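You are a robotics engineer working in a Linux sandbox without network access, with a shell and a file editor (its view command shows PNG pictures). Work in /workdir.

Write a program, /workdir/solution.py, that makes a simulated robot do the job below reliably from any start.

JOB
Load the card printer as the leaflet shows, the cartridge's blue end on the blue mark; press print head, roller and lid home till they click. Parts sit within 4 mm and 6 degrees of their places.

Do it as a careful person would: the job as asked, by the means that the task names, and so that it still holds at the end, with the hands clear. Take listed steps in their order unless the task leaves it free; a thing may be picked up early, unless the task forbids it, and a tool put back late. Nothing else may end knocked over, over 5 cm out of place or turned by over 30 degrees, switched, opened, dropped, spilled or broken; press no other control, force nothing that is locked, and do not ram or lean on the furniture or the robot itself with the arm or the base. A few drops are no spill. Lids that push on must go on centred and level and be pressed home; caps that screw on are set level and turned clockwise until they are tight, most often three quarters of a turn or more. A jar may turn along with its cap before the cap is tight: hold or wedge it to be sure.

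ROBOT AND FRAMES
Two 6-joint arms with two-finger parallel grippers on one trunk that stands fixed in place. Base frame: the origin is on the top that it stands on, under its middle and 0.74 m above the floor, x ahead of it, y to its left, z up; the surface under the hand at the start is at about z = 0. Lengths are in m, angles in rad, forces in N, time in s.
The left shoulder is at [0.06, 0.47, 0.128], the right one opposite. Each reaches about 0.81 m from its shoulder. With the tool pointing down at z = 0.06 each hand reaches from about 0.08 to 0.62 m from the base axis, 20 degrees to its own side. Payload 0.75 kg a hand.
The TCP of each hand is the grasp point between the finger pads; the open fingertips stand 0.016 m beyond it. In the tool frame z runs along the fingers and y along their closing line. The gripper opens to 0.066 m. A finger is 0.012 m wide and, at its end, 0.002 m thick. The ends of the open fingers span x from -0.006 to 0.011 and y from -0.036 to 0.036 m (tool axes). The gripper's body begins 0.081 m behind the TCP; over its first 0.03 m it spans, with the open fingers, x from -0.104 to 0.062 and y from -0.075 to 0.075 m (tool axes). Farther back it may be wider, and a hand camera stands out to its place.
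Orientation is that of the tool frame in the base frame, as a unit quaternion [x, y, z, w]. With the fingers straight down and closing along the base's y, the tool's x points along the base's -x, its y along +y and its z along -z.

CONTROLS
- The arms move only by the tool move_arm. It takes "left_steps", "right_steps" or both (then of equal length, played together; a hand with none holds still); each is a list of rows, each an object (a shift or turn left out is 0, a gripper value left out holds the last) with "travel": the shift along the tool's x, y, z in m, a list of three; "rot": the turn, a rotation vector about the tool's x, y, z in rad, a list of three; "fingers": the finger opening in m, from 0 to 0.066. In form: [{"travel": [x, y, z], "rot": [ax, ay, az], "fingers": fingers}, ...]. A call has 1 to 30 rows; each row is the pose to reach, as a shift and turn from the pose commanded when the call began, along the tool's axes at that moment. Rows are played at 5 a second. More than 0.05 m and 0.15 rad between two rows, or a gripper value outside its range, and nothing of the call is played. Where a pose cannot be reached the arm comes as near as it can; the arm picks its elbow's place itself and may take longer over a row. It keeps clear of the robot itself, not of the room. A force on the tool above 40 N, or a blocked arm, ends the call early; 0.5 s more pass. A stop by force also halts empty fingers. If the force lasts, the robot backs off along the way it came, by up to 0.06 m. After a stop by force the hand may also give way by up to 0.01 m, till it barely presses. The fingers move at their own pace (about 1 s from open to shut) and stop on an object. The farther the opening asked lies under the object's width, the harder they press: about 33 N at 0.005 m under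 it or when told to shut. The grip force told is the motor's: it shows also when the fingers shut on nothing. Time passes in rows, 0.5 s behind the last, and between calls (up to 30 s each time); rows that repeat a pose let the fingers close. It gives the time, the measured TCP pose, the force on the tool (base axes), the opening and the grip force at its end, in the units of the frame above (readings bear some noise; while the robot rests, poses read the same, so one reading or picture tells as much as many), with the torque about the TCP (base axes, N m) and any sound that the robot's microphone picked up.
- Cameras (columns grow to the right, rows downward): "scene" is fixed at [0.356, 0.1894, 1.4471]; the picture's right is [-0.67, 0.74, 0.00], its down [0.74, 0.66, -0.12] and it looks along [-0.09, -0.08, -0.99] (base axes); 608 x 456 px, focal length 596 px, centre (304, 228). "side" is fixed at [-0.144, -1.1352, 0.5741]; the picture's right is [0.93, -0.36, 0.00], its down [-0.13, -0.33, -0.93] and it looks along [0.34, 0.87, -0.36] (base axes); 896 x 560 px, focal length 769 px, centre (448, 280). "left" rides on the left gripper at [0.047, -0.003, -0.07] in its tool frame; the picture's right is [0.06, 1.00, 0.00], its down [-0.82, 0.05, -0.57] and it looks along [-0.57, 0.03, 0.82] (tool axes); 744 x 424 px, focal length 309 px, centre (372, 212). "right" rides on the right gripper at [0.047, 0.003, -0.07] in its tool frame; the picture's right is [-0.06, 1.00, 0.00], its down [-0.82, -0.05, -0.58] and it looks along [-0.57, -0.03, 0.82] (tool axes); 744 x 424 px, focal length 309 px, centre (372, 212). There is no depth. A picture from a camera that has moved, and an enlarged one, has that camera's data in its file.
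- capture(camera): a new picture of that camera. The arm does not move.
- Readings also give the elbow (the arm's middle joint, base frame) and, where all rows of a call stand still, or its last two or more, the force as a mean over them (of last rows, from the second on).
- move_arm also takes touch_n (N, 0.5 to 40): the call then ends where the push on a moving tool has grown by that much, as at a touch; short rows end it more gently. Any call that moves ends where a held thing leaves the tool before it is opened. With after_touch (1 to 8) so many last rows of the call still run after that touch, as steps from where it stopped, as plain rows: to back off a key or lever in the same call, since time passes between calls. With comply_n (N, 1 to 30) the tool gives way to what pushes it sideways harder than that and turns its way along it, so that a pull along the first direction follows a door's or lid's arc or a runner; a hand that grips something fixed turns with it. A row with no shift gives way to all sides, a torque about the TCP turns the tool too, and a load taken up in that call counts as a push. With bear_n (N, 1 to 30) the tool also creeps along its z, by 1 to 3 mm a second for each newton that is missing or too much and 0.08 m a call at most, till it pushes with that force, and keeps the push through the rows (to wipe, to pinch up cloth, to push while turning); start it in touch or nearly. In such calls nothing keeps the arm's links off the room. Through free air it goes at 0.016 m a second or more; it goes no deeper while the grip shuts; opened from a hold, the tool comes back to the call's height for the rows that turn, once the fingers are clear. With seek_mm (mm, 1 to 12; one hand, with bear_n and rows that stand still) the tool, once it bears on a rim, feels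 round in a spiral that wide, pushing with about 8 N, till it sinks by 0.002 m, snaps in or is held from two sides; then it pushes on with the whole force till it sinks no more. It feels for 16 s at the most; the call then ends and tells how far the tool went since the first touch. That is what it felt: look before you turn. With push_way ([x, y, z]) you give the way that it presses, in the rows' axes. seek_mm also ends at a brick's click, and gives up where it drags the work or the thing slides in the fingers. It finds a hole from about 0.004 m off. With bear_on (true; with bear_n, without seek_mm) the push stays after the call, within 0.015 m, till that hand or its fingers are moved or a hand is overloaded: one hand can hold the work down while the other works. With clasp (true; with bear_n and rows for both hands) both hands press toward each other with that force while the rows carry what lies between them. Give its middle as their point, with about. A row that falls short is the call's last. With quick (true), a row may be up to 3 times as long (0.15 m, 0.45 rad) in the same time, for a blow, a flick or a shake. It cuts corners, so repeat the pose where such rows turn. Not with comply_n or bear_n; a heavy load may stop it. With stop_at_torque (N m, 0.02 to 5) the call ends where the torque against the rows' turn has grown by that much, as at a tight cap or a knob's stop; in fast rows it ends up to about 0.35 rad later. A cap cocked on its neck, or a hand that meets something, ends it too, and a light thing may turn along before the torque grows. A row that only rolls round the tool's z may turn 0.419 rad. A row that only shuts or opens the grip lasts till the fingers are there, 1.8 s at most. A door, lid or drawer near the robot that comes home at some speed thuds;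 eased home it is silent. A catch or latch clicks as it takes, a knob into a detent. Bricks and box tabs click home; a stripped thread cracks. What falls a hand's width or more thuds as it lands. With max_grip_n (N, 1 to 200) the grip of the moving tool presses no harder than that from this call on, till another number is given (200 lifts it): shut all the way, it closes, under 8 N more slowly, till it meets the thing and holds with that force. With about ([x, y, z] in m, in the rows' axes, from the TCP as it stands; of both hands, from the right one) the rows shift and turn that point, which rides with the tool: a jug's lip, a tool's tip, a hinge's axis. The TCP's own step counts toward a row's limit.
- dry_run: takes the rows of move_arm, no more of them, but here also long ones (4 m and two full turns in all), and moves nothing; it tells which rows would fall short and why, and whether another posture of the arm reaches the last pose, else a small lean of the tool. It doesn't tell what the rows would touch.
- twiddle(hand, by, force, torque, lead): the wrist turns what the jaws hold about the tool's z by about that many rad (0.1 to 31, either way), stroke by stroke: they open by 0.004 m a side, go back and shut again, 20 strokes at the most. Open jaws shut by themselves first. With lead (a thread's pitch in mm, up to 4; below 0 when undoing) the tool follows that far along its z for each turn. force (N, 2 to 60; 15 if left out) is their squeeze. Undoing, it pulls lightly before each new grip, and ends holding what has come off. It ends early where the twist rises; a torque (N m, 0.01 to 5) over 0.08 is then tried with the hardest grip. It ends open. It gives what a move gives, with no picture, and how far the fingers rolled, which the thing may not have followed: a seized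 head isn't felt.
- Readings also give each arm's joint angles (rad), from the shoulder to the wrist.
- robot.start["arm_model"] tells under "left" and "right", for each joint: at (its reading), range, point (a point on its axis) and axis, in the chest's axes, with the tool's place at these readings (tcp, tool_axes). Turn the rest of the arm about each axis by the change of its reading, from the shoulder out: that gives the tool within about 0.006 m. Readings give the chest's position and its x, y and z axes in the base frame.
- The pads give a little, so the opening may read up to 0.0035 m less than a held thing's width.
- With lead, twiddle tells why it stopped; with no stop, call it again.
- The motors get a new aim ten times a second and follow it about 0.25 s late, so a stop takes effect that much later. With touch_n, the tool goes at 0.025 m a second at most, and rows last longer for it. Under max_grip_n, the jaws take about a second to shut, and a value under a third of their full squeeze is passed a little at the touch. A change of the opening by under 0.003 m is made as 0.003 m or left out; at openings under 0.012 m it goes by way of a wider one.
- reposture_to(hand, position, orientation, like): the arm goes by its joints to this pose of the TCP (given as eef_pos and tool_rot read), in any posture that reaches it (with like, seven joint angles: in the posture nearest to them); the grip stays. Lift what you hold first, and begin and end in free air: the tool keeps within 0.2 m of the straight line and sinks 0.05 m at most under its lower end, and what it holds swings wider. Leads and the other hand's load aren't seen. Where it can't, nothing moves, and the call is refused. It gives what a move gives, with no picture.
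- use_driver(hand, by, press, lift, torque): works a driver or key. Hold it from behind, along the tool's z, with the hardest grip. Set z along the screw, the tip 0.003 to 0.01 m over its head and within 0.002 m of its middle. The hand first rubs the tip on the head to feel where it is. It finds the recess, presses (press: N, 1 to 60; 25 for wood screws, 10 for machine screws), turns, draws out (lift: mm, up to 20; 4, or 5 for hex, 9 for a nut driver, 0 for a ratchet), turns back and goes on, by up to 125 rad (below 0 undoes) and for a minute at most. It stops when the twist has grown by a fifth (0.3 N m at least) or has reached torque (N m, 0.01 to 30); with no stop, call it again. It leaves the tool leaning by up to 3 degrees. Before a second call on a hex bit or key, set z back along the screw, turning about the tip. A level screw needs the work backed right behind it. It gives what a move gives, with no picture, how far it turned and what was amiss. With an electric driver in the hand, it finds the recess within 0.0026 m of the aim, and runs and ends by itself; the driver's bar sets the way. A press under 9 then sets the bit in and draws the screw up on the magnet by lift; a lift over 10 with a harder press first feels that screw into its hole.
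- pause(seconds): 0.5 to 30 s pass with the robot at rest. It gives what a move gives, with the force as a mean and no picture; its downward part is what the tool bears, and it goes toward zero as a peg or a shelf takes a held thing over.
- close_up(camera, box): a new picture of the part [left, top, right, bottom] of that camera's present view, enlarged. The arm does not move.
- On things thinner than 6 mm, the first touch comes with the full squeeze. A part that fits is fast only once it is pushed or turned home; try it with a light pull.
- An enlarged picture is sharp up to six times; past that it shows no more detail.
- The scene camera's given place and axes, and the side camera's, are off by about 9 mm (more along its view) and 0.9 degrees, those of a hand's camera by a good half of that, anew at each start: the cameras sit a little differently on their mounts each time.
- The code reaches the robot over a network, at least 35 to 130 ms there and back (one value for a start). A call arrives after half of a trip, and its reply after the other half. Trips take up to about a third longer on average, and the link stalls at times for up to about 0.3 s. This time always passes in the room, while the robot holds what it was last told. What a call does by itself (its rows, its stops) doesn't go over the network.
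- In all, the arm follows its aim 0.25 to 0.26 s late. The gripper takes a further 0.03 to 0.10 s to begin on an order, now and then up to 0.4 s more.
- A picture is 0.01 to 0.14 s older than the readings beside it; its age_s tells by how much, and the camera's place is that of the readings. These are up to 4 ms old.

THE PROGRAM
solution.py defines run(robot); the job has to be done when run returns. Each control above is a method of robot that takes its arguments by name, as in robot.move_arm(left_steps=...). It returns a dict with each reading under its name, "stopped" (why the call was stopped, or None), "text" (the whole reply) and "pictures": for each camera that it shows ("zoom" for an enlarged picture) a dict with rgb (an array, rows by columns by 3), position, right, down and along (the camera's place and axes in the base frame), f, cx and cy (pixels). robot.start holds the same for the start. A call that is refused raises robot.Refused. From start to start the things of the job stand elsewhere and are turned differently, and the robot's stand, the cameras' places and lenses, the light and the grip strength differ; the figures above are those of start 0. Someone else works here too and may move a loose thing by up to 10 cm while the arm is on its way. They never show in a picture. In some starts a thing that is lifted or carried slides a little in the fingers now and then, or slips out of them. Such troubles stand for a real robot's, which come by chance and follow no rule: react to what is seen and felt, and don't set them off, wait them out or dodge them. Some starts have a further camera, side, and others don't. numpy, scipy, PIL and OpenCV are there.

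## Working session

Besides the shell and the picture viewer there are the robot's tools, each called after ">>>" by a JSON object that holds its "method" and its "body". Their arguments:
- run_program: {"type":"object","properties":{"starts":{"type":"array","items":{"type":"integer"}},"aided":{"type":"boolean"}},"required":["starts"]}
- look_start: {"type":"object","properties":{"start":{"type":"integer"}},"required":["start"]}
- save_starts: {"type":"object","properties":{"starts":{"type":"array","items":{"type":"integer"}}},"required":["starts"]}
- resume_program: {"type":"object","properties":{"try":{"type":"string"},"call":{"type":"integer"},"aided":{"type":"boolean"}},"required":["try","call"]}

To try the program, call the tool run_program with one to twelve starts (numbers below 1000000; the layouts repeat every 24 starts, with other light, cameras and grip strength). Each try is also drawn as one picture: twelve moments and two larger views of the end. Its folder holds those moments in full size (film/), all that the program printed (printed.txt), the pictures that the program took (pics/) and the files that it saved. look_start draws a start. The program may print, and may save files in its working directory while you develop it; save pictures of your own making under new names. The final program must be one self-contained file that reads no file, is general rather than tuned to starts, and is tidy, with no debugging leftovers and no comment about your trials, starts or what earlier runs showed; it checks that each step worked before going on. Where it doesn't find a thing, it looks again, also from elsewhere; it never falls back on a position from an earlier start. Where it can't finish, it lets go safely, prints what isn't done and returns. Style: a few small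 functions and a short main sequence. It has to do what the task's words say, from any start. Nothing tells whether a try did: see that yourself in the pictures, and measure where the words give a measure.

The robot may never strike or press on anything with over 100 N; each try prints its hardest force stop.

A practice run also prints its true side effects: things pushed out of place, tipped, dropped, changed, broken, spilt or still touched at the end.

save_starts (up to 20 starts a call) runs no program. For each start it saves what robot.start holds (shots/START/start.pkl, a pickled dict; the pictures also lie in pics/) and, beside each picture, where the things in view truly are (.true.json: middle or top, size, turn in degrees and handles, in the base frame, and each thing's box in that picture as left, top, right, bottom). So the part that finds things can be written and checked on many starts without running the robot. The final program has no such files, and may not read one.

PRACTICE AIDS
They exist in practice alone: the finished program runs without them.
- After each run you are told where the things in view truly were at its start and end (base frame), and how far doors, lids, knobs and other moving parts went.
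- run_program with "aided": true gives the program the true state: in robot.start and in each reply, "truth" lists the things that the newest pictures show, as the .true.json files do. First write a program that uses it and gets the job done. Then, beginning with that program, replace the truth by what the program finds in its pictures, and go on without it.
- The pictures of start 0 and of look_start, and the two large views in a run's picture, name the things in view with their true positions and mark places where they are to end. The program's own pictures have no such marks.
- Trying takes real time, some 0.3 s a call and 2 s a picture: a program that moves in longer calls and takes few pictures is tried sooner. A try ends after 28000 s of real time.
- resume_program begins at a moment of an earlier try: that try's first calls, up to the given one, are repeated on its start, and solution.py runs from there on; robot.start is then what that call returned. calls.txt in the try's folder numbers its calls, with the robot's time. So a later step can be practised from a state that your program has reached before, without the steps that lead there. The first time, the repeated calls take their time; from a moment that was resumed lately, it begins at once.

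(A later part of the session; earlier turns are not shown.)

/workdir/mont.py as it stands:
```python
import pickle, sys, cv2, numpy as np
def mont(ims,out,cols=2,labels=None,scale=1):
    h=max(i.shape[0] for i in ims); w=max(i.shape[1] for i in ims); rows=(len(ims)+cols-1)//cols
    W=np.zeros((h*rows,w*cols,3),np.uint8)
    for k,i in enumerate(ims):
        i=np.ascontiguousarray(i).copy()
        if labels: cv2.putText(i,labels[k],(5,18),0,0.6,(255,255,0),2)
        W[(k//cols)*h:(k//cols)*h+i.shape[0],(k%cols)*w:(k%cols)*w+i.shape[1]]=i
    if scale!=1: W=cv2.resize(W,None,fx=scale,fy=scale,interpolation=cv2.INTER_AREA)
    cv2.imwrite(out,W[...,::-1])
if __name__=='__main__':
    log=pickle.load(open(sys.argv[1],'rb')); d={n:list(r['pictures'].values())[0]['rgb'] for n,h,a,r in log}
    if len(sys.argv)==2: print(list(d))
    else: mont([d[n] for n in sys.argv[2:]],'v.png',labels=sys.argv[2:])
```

View /workdir/v.png

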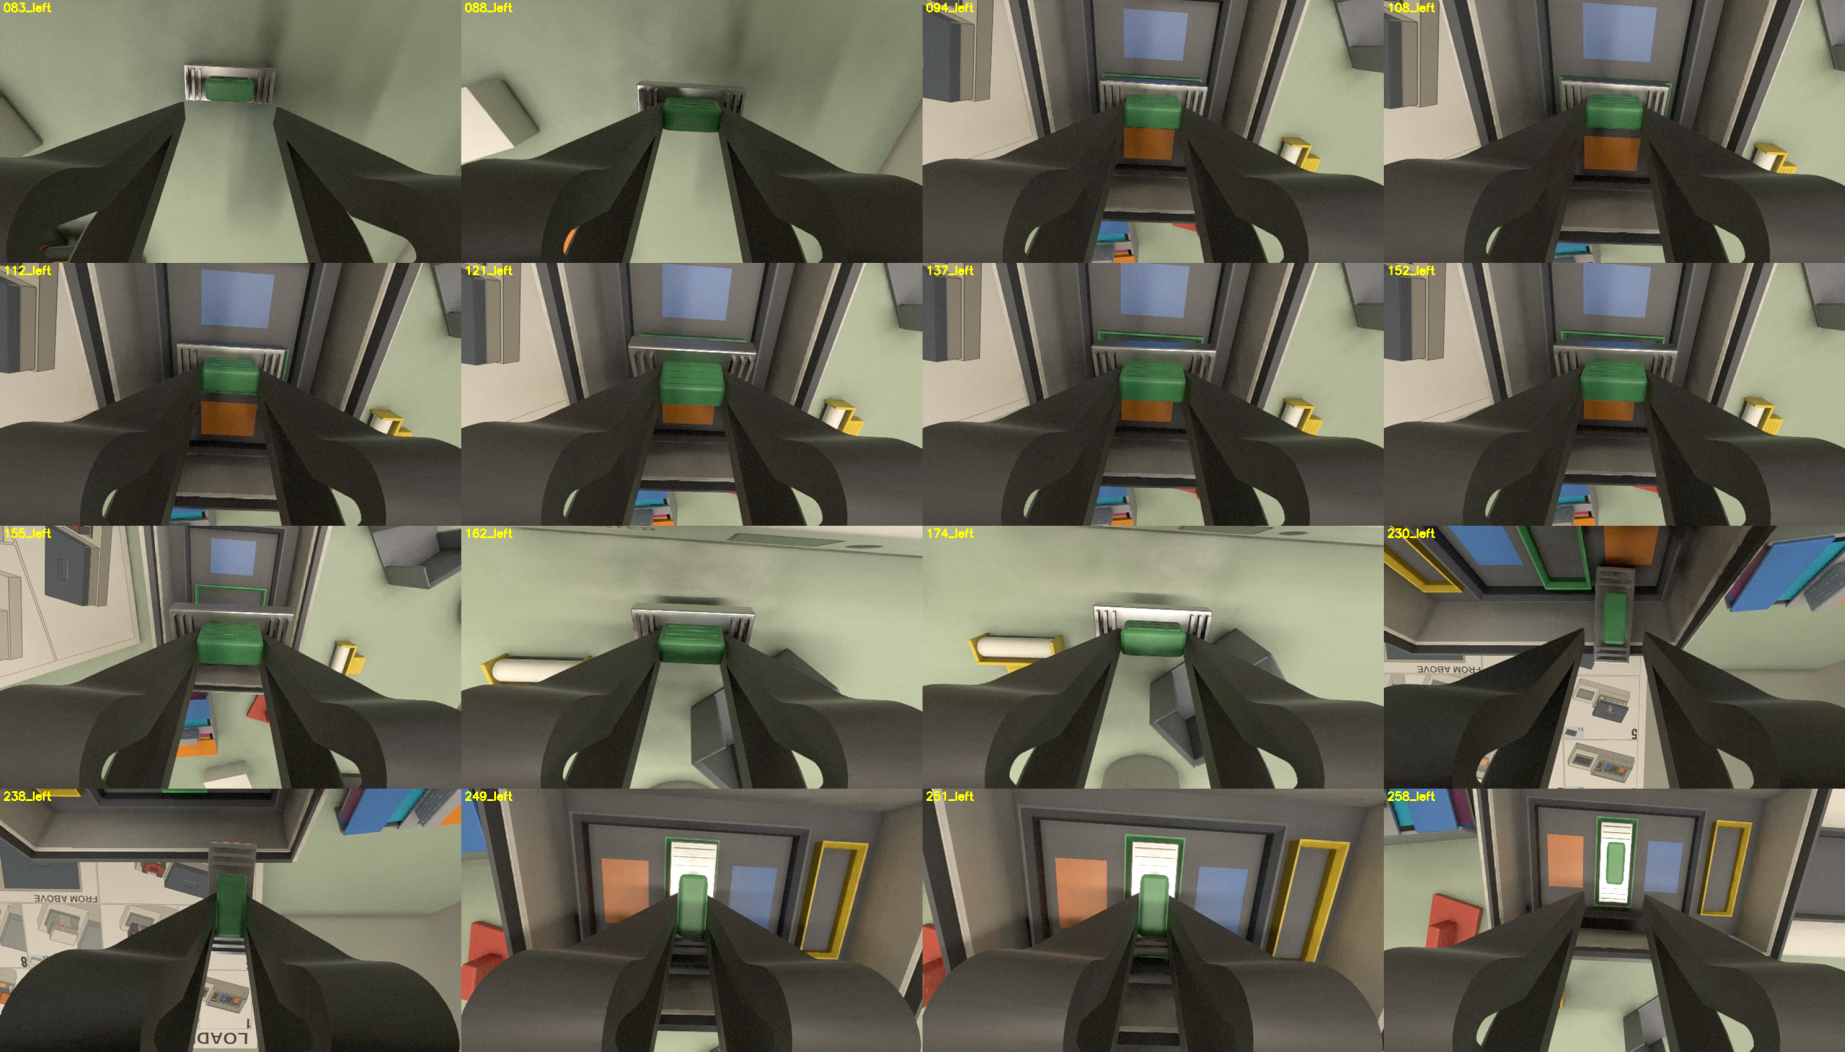

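```bash
cd /workdir && python3 - <<'E'
import cv2,glob
from mont import mont
d='runs/054_start980958'
ns=[102,105,108,110,112,121,128,162,174,181,197,208]
ims=[];ls=[]
for n in ns:
    f=glob.glob(f'{d}/pics/{n:03d}_*.png')[0]
    im=cv2.imread(f)[...,::-1]
    im=(255*(im/255.)**.6).astype('uint8')[90:260,240:510]
    ims.append(cv2.resize(im,None,fx=2.3,fy=2.3,interpolation=cv2.INTER_CUBIC));ls.append(f.split('/')[-1])
mont(ims,'v.png',3,ls)
E
cat src/e_arm.py
```

```text
# ---------------------------------------------------------------- moving a soft arm

class Trouble(Exception):
    """A step did not work, and can be tried again; `blame` is how much that speaks against the grasp."""

    def __init__(self, what, blame=1.):
        super().__init__(what)
        self.blame = blame


class Hopeless(Exception):
    """The job cannot go on."""


YIELD = 1 / np.array([72, 255, 235, 65, 72, 12])
FRICTION = MM * np.array([4.5, 11, 7, 2, 1.5, 5.5])
OPEN, GIVE, SLIP = 0.066, 0.8 * MM, 0.15


def read_posture(reply, hand):
    T = shift(*reply[hand + '_eef_pos'])
    T[:3, :3] = Rotation.from_quat(reply[hand + '_tool_rot']).as_matrix()
    return joint_angles(SIDE[hand], T)


def strides(side, a, b, step):
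    """Postures from a (left out) to b, at most `step` apart in the tool's place and three times that in rad."""
    for n in itertools.count(1):
        postures = np.linspace(a, b, n + 1)
        poses = [tool_pose(side, q) for q in postures]
        if max(norm(untwist(inv(A) @ B) / [1, 1, 1, 3, 3, 3]) for A, B in zip(poses, poses[1:])) < step:
            return list(postures[1:])


class Arm:
    """Commands joint postures ahead of sag and friction, and learns what its commands still miss by."""

    def __init__(self, robot, belief, hand):
        self.robot, self.belief, self.hand, self.side = robot, belief, hand, SIDE[hand]
        self.q = self.goal = read_posture(robot.start, hand)
        self.width, self.clicked, self.grasp, self.hold = robot.start[hand + '_width'], False, None, None
        self.way, self.doubt, self.bumps = np.zeros(6), 9., 0
        self.aim = self.order(self.q, 0)

    def order(self, q, push):
        """The command that holds posture q while the pads push down with `push` newtons."""
        tool, J = tool_pose(self.side, q), jacobian(self.side, q)
        loads = ((apply(tool, np.array([-0.01, 0, -0.16])), 9.5), ((tool @ PAD)[:3, 3], -push))
        torque = sum(J.T @ np.r_[0, 0, up, np.cross(point, [0, 0, up])] for point, up in loads)
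        return q + FRICTION * self.way + YIELD * torque

    def follow(self, postures, push=0., free=True, **options):
        """Go through the postures; `free` says that nothing is touched at the end."""
        orders, start = [self.aim], self.q
        for q, force in zip(postures, np.ones(len(postures)) * push):
            self.way = np.where(abs(q - self.goal) > 0.5 * MM, np.sign(q - self.goal), self.way)
            self.goal = q
            orders += strides(self.side, orders[-1], self.order(q, force), 0.032)
        for i in range(1, len(orders), 26):
            if self.play(orders[i:i + 26], **options):
                self.goal, self.way, self.doubt = self.q, np.zeros(6), 9.
                self.aim = self.order(self.q, 0)
                why = f'the {self.hand} arm was stopped: {self.reply["stopped"]}'
                if 'left the tool' in why:
                    raise Trouble(why, SLIP)
                self.bumps += free
                raise Trouble(why) if self.bumps < 6 else Hopeless(why)
        self.doubt += 0.5 + 2 * norm(self.q - start)
        if free:
            self.doubt /= 1 + self.doubt
            self.aim = self.aim + self.doubt * (self.order(self.q, 0) - self.aim)

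    def play(self, orders, fingers=None, **options):
        back = inv(tool_pose(self.side, self.aim))
        steps = [untwist(back @ tool_pose(self.side, q)) for q in orders]
        rows = [{'travel': list(x[:3]), 'rot': list(x[3:])} | ({} if fingers is None else {'fingers': fingers})
                for x in steps]
        self.reply = self.robot.move_arm(**{self.hand + '_steps': rows}, **options)
        self.aim, self.q = orders[-1], read_posture(self.reply, self.hand)
        self.width = self.reply[self.hand + '_width']
        self.clicked |= bool(re.search('heard:.*(snap|click)', self.reply['text']))
        self.belief.read(self.hand, self.q)
        return self.reply['stopped']

    def grip(self, opening, **options):
        before = np.inf
        while abs(self.width - opening) > 1.5 * MM and abs(self.width - before) > 0.3 * MM:
            before = self.width
            self.play([self.aim] * 3, fingers=opening, **options)

    def line(self, T, step=0.015, **options):
        """Take the tool straight to T."""
        A = self.belief.tool(self.hand, self.goal)
        n = 1 + int(norm(gap(A, T) / [1, 1, 1, 3, 3, 3]) / step)
        self.follow([self.belief.posture(self.hand, between(A, T, min(i / n, 1))) for i in range(1, n + 2)], **options)

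    def settle(self, T, tolerance, start, tries=6):
        """Come from `start` to T with all joints on the move, again and again till the tool rests close enough."""
        way, shares = unit(gap(start, T)[:3]), ((1, 1), (1, 1), (0.8, 0.5), (0.6, 0), (0.3, 0), (0, 0), (0, 0))
        for _ in range(tries):
            goal = self.belief.posture(self.hand, T)
            back = self.belief.posture(self.hand, start) - goal
            run_up = np.where(back < 0, -1, 1) * (0.012 - abs(back)).clip(0)
            self.follow([goal + a * back + b * run_up for a, b in shares])
            miss = gap(self.belief.tool(self.hand, self.q), T)[:3]
            if norm(miss * [1, 1, 0.5]) < tolerance or miss @ way > 5 * MM:
                break

    def holds(self, thickness):
        return abs(self.width + GIVE - thickness) < min(3 * MM, 0.45 * thickness)
```

View /workdir/v.png

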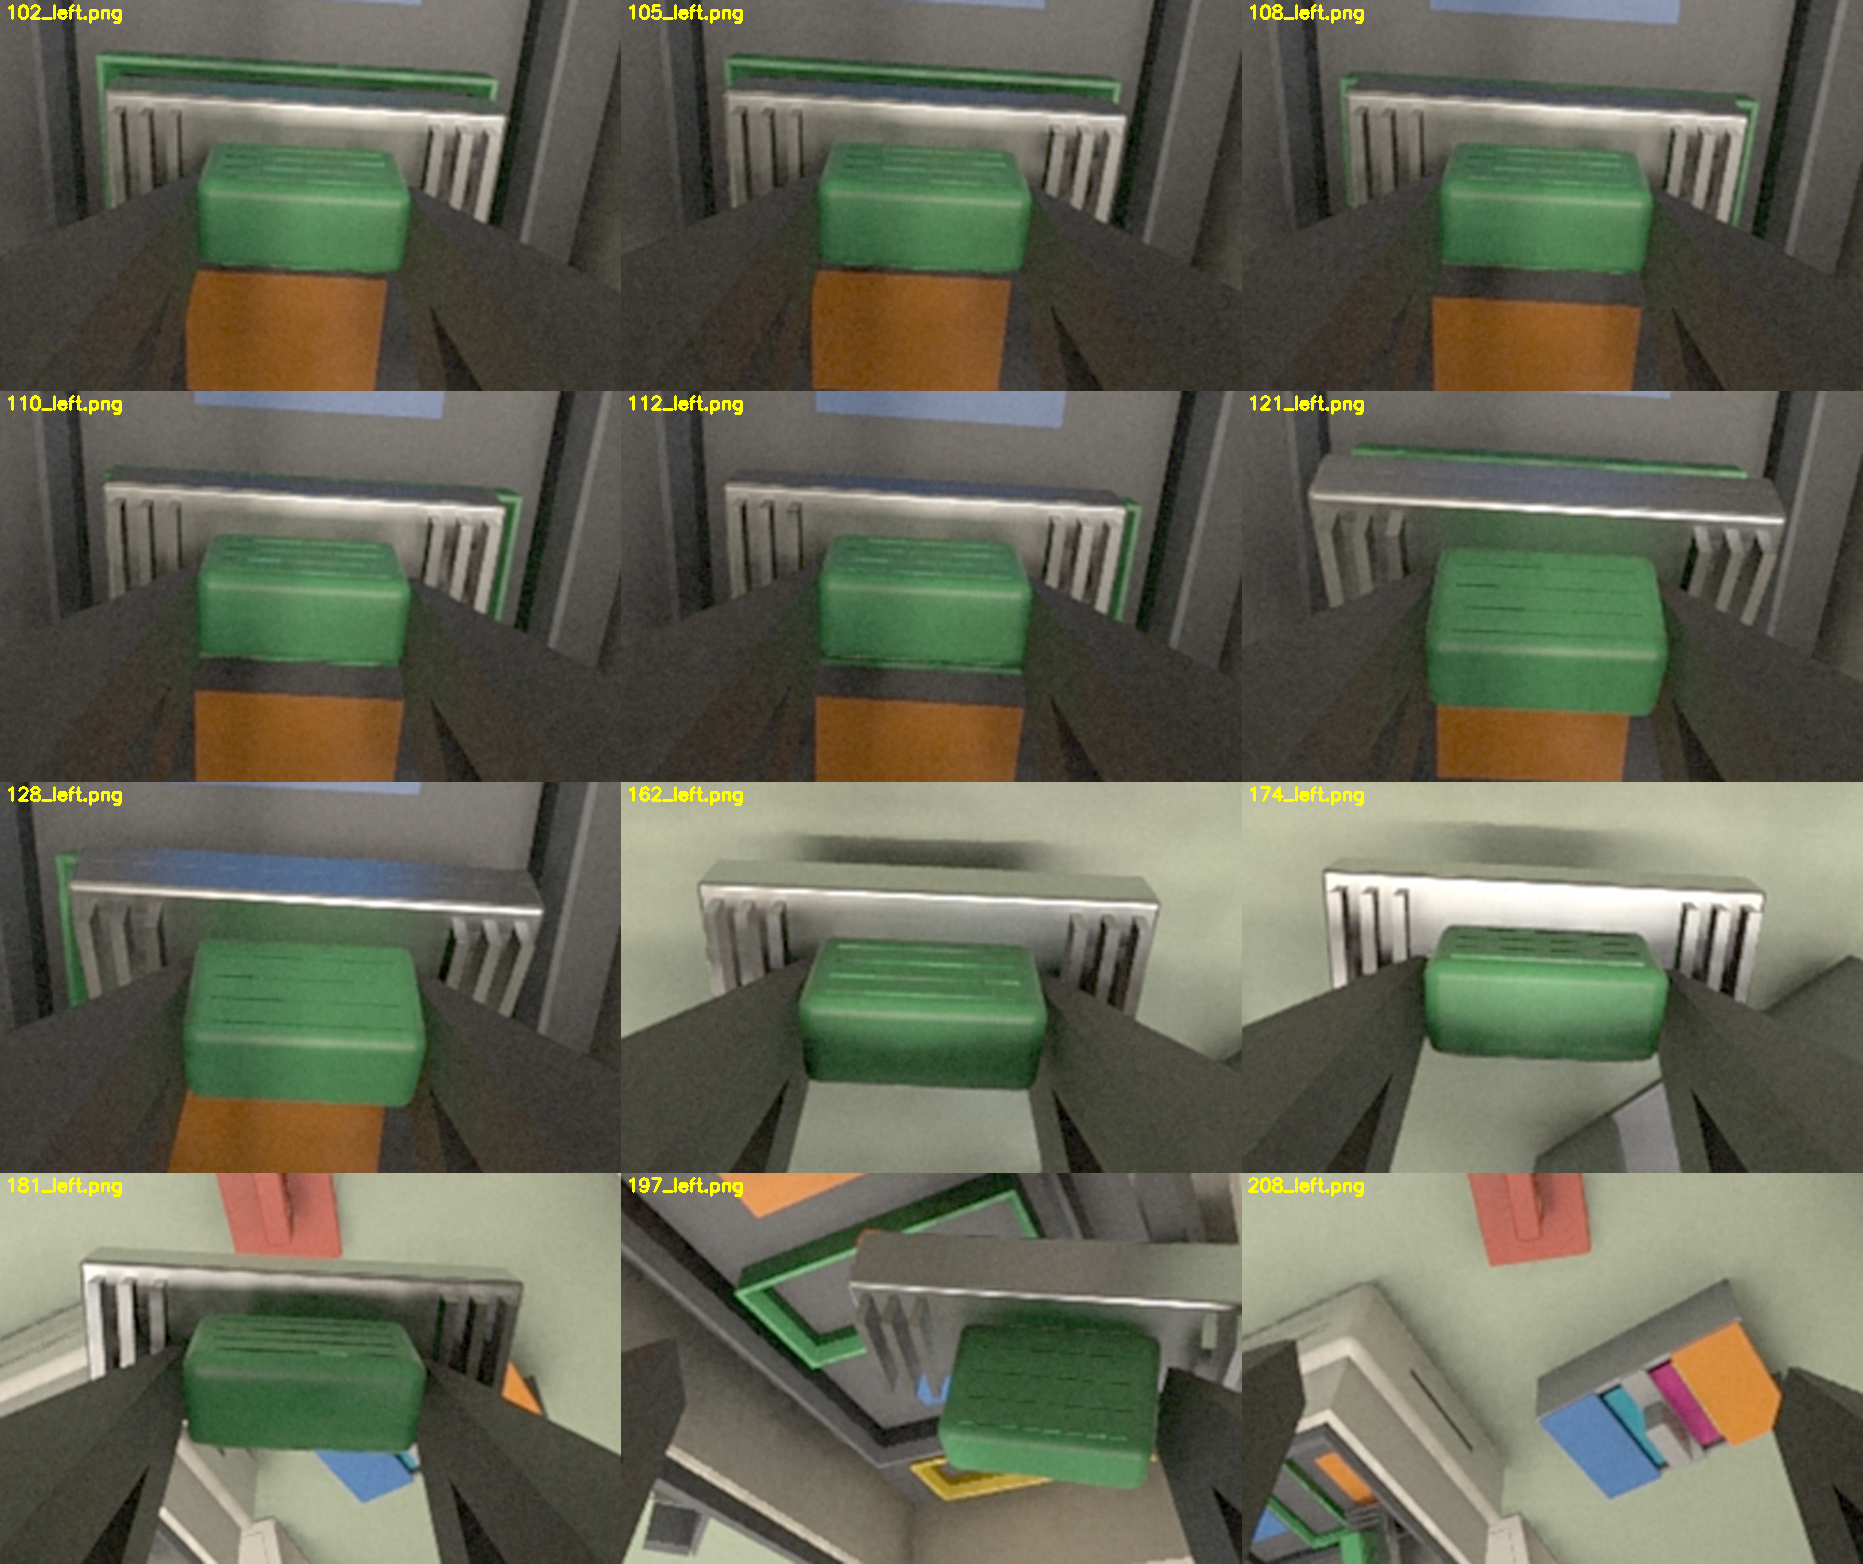

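```bash
cd /workdir && cat src/g_plan.py
```

```text
# ---------------------------------------------------------------- planning

Grasp = collections.namedtuple('Grasp', 'part hand tool thickness opening cost')
Move = collections.namedtuple('Move', 'grasp pick goal last')
Seat = collections.namedtuple('Seat', 'holder pose depth grip clicks')

# The parts in the leaflet's order: what takes each, where, how deep it goes in, the grip it bears, whether it clicks.
SEATS = {
    'head': Seat('printer', shift(0, HEAD_Y * MM, FLOOR * MM) @ turn(2, 90 * DEG), 7.2 * MM, 200, True),
    'roller': Seat('printer', shift(0, ROLLER_Y * MM, FLOOR * MM) @ turn(2, 90 * DEG), 7.2 * MM, 200, True),
    'cartridge': Seat('printer', shift(0, HEAD_Y * MM, FLOOR * MM), 11.4 * MM, 200, False),
    'lid': Seat('printer', shift(0, BAY * MM, 98.5 * MM), 6.5 * MM, 200, True),
    'hopper': Seat('printer', shift(0, TRAY_Y * MM, 60.3 * MM), 11.7 * MM, 22, False),
    'pack': Seat('hopper', shift(z=3 * MM), 53 * MM, 20, False),
    'weight': Seat('hopper', shift(z=33 * MM), 23 * MM, 200, False),
}

# Where each can be held: the axis that the pads close along, their place and the thickness there (mm), and a cost.
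CLOSING = {'x': turn(2, 90 * DEG) @ DOWN, 'y': DOWN, 'z': turn(0, -90 * DEG) @ DOWN}
HANDLES = {
    'head': [('x', (0, 0, 17), 12, 0), ('x', (0, 0, 22), 12, 0.4), ('x', (0, 20, 4.5), 24, 1),
             ('y', (0, 0, 23.5), 28, 0.2), ('y', (0, 0, 27), 28, 0.7), ('y', (0, 0, 4.5), 60, 1.5),
             ('z', (0, 0, 14.5), 29, 0.2), ('z', (0, 27, 7.1), 14.2, 0.8)],
    'roller': [('x', (0, 0, 30), 12, 0), ('x', (0, 0, 35), 12, 0.3), ('x', (0, 29, 17), 20, 1.2),
               ('x', (0, 31, 8), 20, 1.5), ('y', (0, 0, 31), 28, 0), ('y', (0, 0, 35), 28, 0.15),
               ('y', (0, 0, 39), 28, 0.4), ('z', (0, 29, 10.9), 21.8, 1.2)],
    'cartridge': [('y', (0, 0, 49), 12, 0), ('x', (0, 0, 49), 34, 0), ('y', (0, 0, 54), 12, 0.3),
                  ('x', (0, 0, 54), 34, 0.3), ('x', (36.5, 0, 6), 3, 1.5), ('z', (34, 45, 20.5), 41, 2)],
    'lid': [('x', (0, 0, 40), 12, 0), ('x', (0, 0, 45), 12, 0.3), ('x', (66, 0, 13), 4, 1), ('x', (66, 60, 13), 4, 2),
            ('y', (0, 0, 44), 60, 2), ('y', (0, 102, 13), 4, 1.5), ('y', (45, 102, 13), 4, 2),
            ('z', (60, 0, 16), 32, 2)],
    'hopper': [('y', (0, 45.5, 39), 3, 0), ('y', (10, 45.5, 44), 3, 0.5), ('x', (29.5, 31, 44), 3, 1),
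               ('x', (0, 35, 12), 62, 2.5), ('z', (21, 0, 1.5), 3, 1)],
    'pack': [('x', (0, 0, 17), 54, 0), ('x', (0, 28, 16), 54, 1),
             ('z', (16, 0, 15), 30, 0.7), ('z', (15, 30, 15), 30, 1)],
    'weight': [('x', (0, 0, 19), 12, 0), ('x', (0, 8, 24), 12, 0.4), ('x', (0, 32, 5), 52, 1),
               ('y', (0, 0, 19), 36, 0), ('y', (0, 0, 24), 36, 0.3), ('y', (0, 0, 29), 36, 0.7),
               ('z', (18, 0, 5), 10, 1), ('z', (0, 33, 5), 10, 1.2)],
}
LIFT, BACK = 0.065, shift(z=-0.06)
# In a tight place the hand may come in askew; a narrow part then swings into line with the pads as they close.
SKEWS = [(PAD @ turn(0, roll * DEG) @ turn(2, spin * DEG) @ shift(z=-abs(roll) / 6 * MM) @ inv(PAD),
          2 * (roll / 12) ** 2 + abs(spin / 17) ** 3)
         for roll in range(-24, 25, 12) for spin in (0, -20, 20, -30, 30, -40, 40)]
EASE = np.array([0.2, 0.2, 0.6, 0.3, 0.3, 0.3])
TABLE, WALL = np.array([[(-2, -2, -0.5), (2, 2, 0)]]), np.array([[(0, -2, 0), (2, 2, 2.)]])
BULK = {name: shape.boxes for name, shape in SHAPES.items()}
BULK['leaflet'] = MM * np.array([[(-153, -213, -200), (153, 213, 3)]])


def cloud(piece, pitch):
    """Points all through a piece of eight corners."""
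    points = piece.reshape(2, 2, 2, 3)
    for axis in range(3):
        a, b = np.moveaxis(points, axis, 0)
        points = np.linspace(a, b, 2 + int(norm(b - a, axis=-1).max() / pitch), axis=axis)
    return points.reshape(-1, 3)


@functools.cache
def hand_cloud(mm, load=None, pitch=0.008):
    """Points of the fingers, the hand, the forearm and a load, each group with the clearance that it should have."""
    return [(np.vstack([cloud(piece, pitch) for piece in finger_pieces(mm * MM)]), 0.008),
            (np.vstack([cloud(piece, 0.02) for piece in HAND]), 0.018), (cloud(LIMBS[2][1], 0.035), 0.03),
            (cloud(box_corners(SHAPES[load]), 0.02) if load else np.zeros((0, 3)), 0.012)]


def distances(obstacles, points, far=0.06):
    least = np.full(len(points), far)
    for back, boxes in obstacles:
        p = apply(back, points)
        k = np.flatnonzero(((p > boxes.min((0, 1)) - far) & (p < boxes.max((0, 1)) + far)).all(1))
        least[k] = np.minimum(least[k], np.maximum(boxes[:, :1] - p[k], p[k] - boxes[:, 1:]).max(2).min(0))
    return least


def obstacles_but(cell, *names):
    things = [(inv(cell.belief.pose(name)), BULK[name]) for name in cell.known(*names)]
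    return [(EYE, ROOM.boxes), (shift(-cell.top[1, 0]), WALL)] + things


def clearance(cell, obstacles, hand, q, width, load=None):
    """How much room the arm has at a posture: 1 is enough, 0 is a touch."""
    belief = cell.belief
    frames = [belief.local[hand + ' base'] @ F for F in links(SIDE[hand], q + belief.offsets[hand])]
    places = frames[-1], frames[-1], frames[2], frames[-1] @ belief.local.get(load, EYE)
    own = [(inv(frames[i]), piece[None, [0, -1]]) for i, piece in LIMBS[:2]]
    return min(distances(obstacles + own * (F is not frames[2]), apply(F, points)).min(initial=1) / wanted
               for F, (points, wanted) in zip(places, hand_cloud(round(width / MM), load)))


def straddles(name, tool, width, margin=2.5):
    """Whether the hand, at that pose on a part and so far open, stays a margin away from it (mm)."""
    return all(distances([(tool, BULK[name])], points, 0.003).min() > (margin - 0.6) * MM
               for points, _ in hand_cloud(width, None, 0.004)[:2])


@functools.cache
def grasps_of(name):
    """All ways to take a part by a handle without touching the rest of it. Each part is the same turned half round."""
    grasps = {}
    for axis, (x, y, z), thickness, cost in HANDLES[name]:
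        opening = min(round(OPEN / MM), thickness + 18)
        margin = min(2.5, (opening - thickness) / 2)
        for side, tilt, flip in itertools.product({y, -y} if x else {y}, range(0, 360, 10), (0, np.pi)):
            tool = shift(x * MM, side * MM, z * MM) @ CLOSING[axis] @ turn(1, tilt * DEG) @ turn(2, flip) @ inv(PAD)
            if all(straddles(name, tool, width, margin) for width in np.linspace(opening, thickness + 2 * margin, 3)):
                for T, hand in itertools.product((tool, turn(2, np.pi) @ tool), SIDE):
                    grasps[(hand, *T.round(5).flat)] = Grasp(name, hand, T, thickness * MM, opening * MM, cost)
    return list(grasps.values())


def stops(T):
    """The tool's poses at a grasp, lifted from it, and drawn back from it."""
    return T, shift(z=LIFT) @ T, T @ BACK


def room_to_work(cell, obstacles, grasp, T):
    """The least clearance while a hand comes to tool pose T, grips and lifts."""
    return min(clearance(cell, obstacles, grasp.hand, cell.belief.posture(grasp.hand, V), width)
               for V, width in zip((T, *stops(T)), (grasp.thickness, grasp.opening, grasp.thickness, grasp.opening)))


def lean(T):
    return np.arccos(-T[..., 2, 2].clip(-1, 1))


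def strain(cell, hand, T, opening, leeway=0.):
    """The cost of working at each tool pose in T, for being near the joints' limits or the table, or leaning."""
    cost, k = np.full(len(T), np.inf), np.flatnonzero(lean(T) < (75 + 100 * leeway) * DEG)
    body, tips = ((T[k, 2, :3] @ np.vstack(pieces).T).min(1) + T[k, 2, 3] + 0.1 * leeway
                  for pieces in (HAND, finger_pieces(opening)))
    k, body = k[(body > 0.008) & (tips > 0.001)], body[(body > 0.008) & (tips > 0.001)]
    q = cell.belief.posture(hand, np.array(stops(T[k])))
    margin = np.minimum(q - LOWEST, HIGHEST - q) / EASE
    cramp = ((1 - margin).clip(0) ** 2).sum(2).T @ [1.5, 0.5, 0.5]
    cost[k] = cramp + lean(T[k]) ** 2 + 3 * (1 - body / 0.02).clip(0) ** 2
    cost[k[margin.min((0, 2)) < -2 * leeway]] = np.inf
    return cost


def free_spots(cell, name, rests):
    """Poses on the table at which a part can be put down, and a cost for how cramped, far off or unsteady each is."""
    pitch, low = 0.005, np.array([-0.2, -0.7, 0.01])
    ground = low + pitch * np.moveaxis(np.mgrid[:200, :280, :1], 0, -1)[:, :, 0]
    free = distances(obstacles_but(cell, name), ground.reshape(-1, 3), 0.15).reshape(ground.shape[:2])
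    free = np.minimum(free, np.minimum(ground[..., :2] - cell.top[0], cell.top[1] - ground[..., :2]).min(2))
    grid, spots = level_grid(np.arange(0.07, 0.54, 0.02), np.arange(-0.48, 0.49, 0.02)).reshape(-1, 3), []
    way = norm(grid - cell.belief.pose(name)[:3, 3], axis=1)
    for (rest, rarity), a in itertools.product(rests, range(0, 360 // len(twins(name, EYE)), 30)):
        T = turn(2, a * DEG) @ rest
        under = np.round((grid[:, None] + apply(T, cloud(box_corners(SHAPES[name]), 0.04)) - low) / pitch).astype(int)
        room = free[under[..., 0], under[..., 1]].min(1)
        while room[k := room.argmax()] > 0.02:
            spots.append((shift(*grid[k]) @ T, 0.012 / min(room[k], 0.12) + 0.4 * way[k] + 30 * rarity))
            room[norm(grid - grid[k], axis=1) < 0.05] = 0
    return [pose for pose, _ in spots], np.array([cost for _, cost in spots])


def resting_place(cell, hand, name, opening):
    """Where the part in this hand is best put down; at worst it goes down as it hangs."""
    local, obstacles = cell.belief.local[name], obstacles_but(cell, name)
    spots, cost = free_spots(cell, name, RESTS[name] + [(lying(name, DOWN @ local), 0.2)])
    tools = spots @ inv(local)
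    cost += strain(cell, hand, tools, opening) + 1.5 * norm(tools[:, :3, 3] - cell.belief.pose(hand)[:3, 3], axis=1)
    for k in np.argsort(cost)[:np.isfinite(cost).sum()]:
        if all(clearance(cell, obstacles, hand, cell.belief.posture(hand, T), opening) > 0.6 for T in stops(tools[k])):
            return spots[k]
    raise Hopeless(f'there is no room for the {name}')


def teetering(name):
    """Poses on an edge from which a part drops upright when it is let go."""
    size = SHAPES[name].bounds()[1]
    return [(lying(name, turn(axis, share * np.arctan2(size[1 - axis], 0.4 * size[2]))), share / 10)
            for axis in (0, 1) for share in (0.35, 0.65)]


def cheapest_moves(cost, final):
    """The cheapest chain of (pose, grasp) for picks and placings, from a first pose to one with a final cost.

    Also gives for each first pose and grasp the cost of the best chain that begins so.
    """
    n, to_go, before = len(SKEWS), final, None
    while not np.array_equal(to_go, before):
        placed = (cost[n:] + to_go[n:, None]).min(0) + 1.5
        before, to_go = to_go, np.minimum(final, (cost + placed).min(1))
    chain, pose = [], to_go[:n].argmin()
    while to_go[pose] < final[pose]:
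        grasp = (cost[pose] + placed).argmin()
        chain += [(pose, grasp), (pose := n + (cost[n:, grasp] + to_go[n:]).argmin(), grasp)]
    return chain, cost[:n] + placed


def plan(cell, name, failures):
    """How to take a part, and where to put it next: its seat, or a spot from which that can be reached."""
    here, grasps, obstacles, n = cell.belief.pose(name), grasps_of(name), obstacles_but(cell, name), len(SKEWS)
    seats = twins(name, cell.belief.pose(SEATS[name].holder) @ SEATS[name].pose)
    spots, spot_costs = free_spots(cell, name, [rest for rest in RESTS[name] if rest[1] <= STEADY * (here[2, 2] < 0.9)])
    edges, edge_costs = free_spots(cell, name, teetering(name) if here[2, 2] < 0.9 else [])
    poses, ends = np.array([here] * n + seats + spots + edges), n + np.arange(len(seats))
    final = np.float32([np.inf] * n + [0] * len(seats) + [np.inf] * len(spots) + [11] * len(edges))

    def tools(grasp):
        T = poses @ grasp.tool
        T[:n] @= np.array([skew for skew, _ in SKEWS])
        return T

    def costs(grasp):
        T = tools(grasp)
        blame = sum(blame for failed, blame in failures
                    if failed.hand == grasp.hand and near(failed.tool, grasp.tool, 3, 15))
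        cost = strain(cell, grasp.hand, T, grasp.opening) + grasp.cost / 2 + blame
        cost[ends] = 2 * cost[ends] + (lean(T[ends]) / (32 * DEG)) ** 4
        return np.float32(cost + np.r_[[extra for _, extra in SKEWS], [0] * len(seats), spot_costs, edge_costs])

    def cramp(pose, grasp):
        if pose < n and SKEWS[pose][1] and not straddles(name, grasp.tool @ SKEWS[pose][0], round(grasp.opening / MM)):
            return np.inf
        room = room_to_work(cell, obstacles, grasp, tools(grasp)[pose])
        return 3 * max(0, 1 - room) ** 2 if room > 0.25 else np.inf

    cost, checked = np.array([costs(grasp) for grasp in grasps]).T, set()
    while True:
        chain, totals = cheapest_moves(cost, final)
        if checked.issuperset(chain):
            break
        best = np.argsort(totals, axis=None)[:12 + len(checked)]
        firsts = [divmod(k, len(grasps)) for k in best if totals.flat[k] < np.inf]
        for pose, k in set(chain + firsts) - checked:
            cost[pose, k] += cramp(pose, grasps[k])
            checked.add((pose, k))
    if not chain:
        return None
    (start, k), (goal, _) = chain[:2]
    return Move(grasps[k], grasps[k].tool @ SKEWS[start][0], poses[goal], goal in ends)


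def travel(cell, arm, T):
    """Take the tool to T, over and round all that is in the way; a load is carried no higher than it has to be."""
    belief, hand, load = cell.belief, arm.hand, cell.load_of(arm.hand)
    obstacles, shoulder = obstacles_but(cell, load) + [(EYE, TABLE)], np.array([0.06, 0.47 * arm.side])
    a, b = arm.goal, belief.posture(hand, T).clip(LOWEST, HIGHEST)

    def via(share, height, reach, floor=True):
        V = belief.tool(hand, a + share * (b - a))
        out = V[:2, 3] - shoulder
        V[:3, 3] = *(shoulder + unit(out) * np.clip(norm(out), 0.2, reach)), max(V[2, 3] * floor, height)
        return belief.posture(hand, V).clip(LOWEST, HIGHEST)

    def risk(path):
        postures = [q for a, b in itertools.pairwise(path) for q in strides(arm.side, a, b, 0.03)]
        return sum(0.02 + 0.25 * bool(load) * tool_pose(arm.side, q)[2, 3]
                   + max(0, 1.8 - clearance(cell, obstacles, hand, q, arm.width, load)) ** 3 for q in postures)

    levels = ((0.13, 0.6), (0.16, 0.58), (0.19, 0.56), (0.22, 0.53), (0.25, 0.5), (0.3, 0.42), (0.3, 0.3))
    paths = [[a, b]] + [[a, via(0, *level), via(1, *level), b] for level in levels]
    if load:
        low = belief.tool(hand, a)[2, 3], 0.6, False
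        paths += [[a, via(share / 2, *low), via(share, *low), via(share + 0.15, *level), via(1, *level), b]
                  for share in (0.35, 0.6, 0.8) for level in levels[:5]]
    arm.follow([q for q in min(paths, key=risk)[1:] for _ in range(2)])


def park(cell, *arms):
    for arm in arms:
        T = shift(0.22, 0.5 * arm.side, 0.28) @ DOWN
        if norm(gap(cell.belief.tool(arm.hand, arm.goal), T)[:3]) > 0.03:
            travel(cell, arm, T)
```

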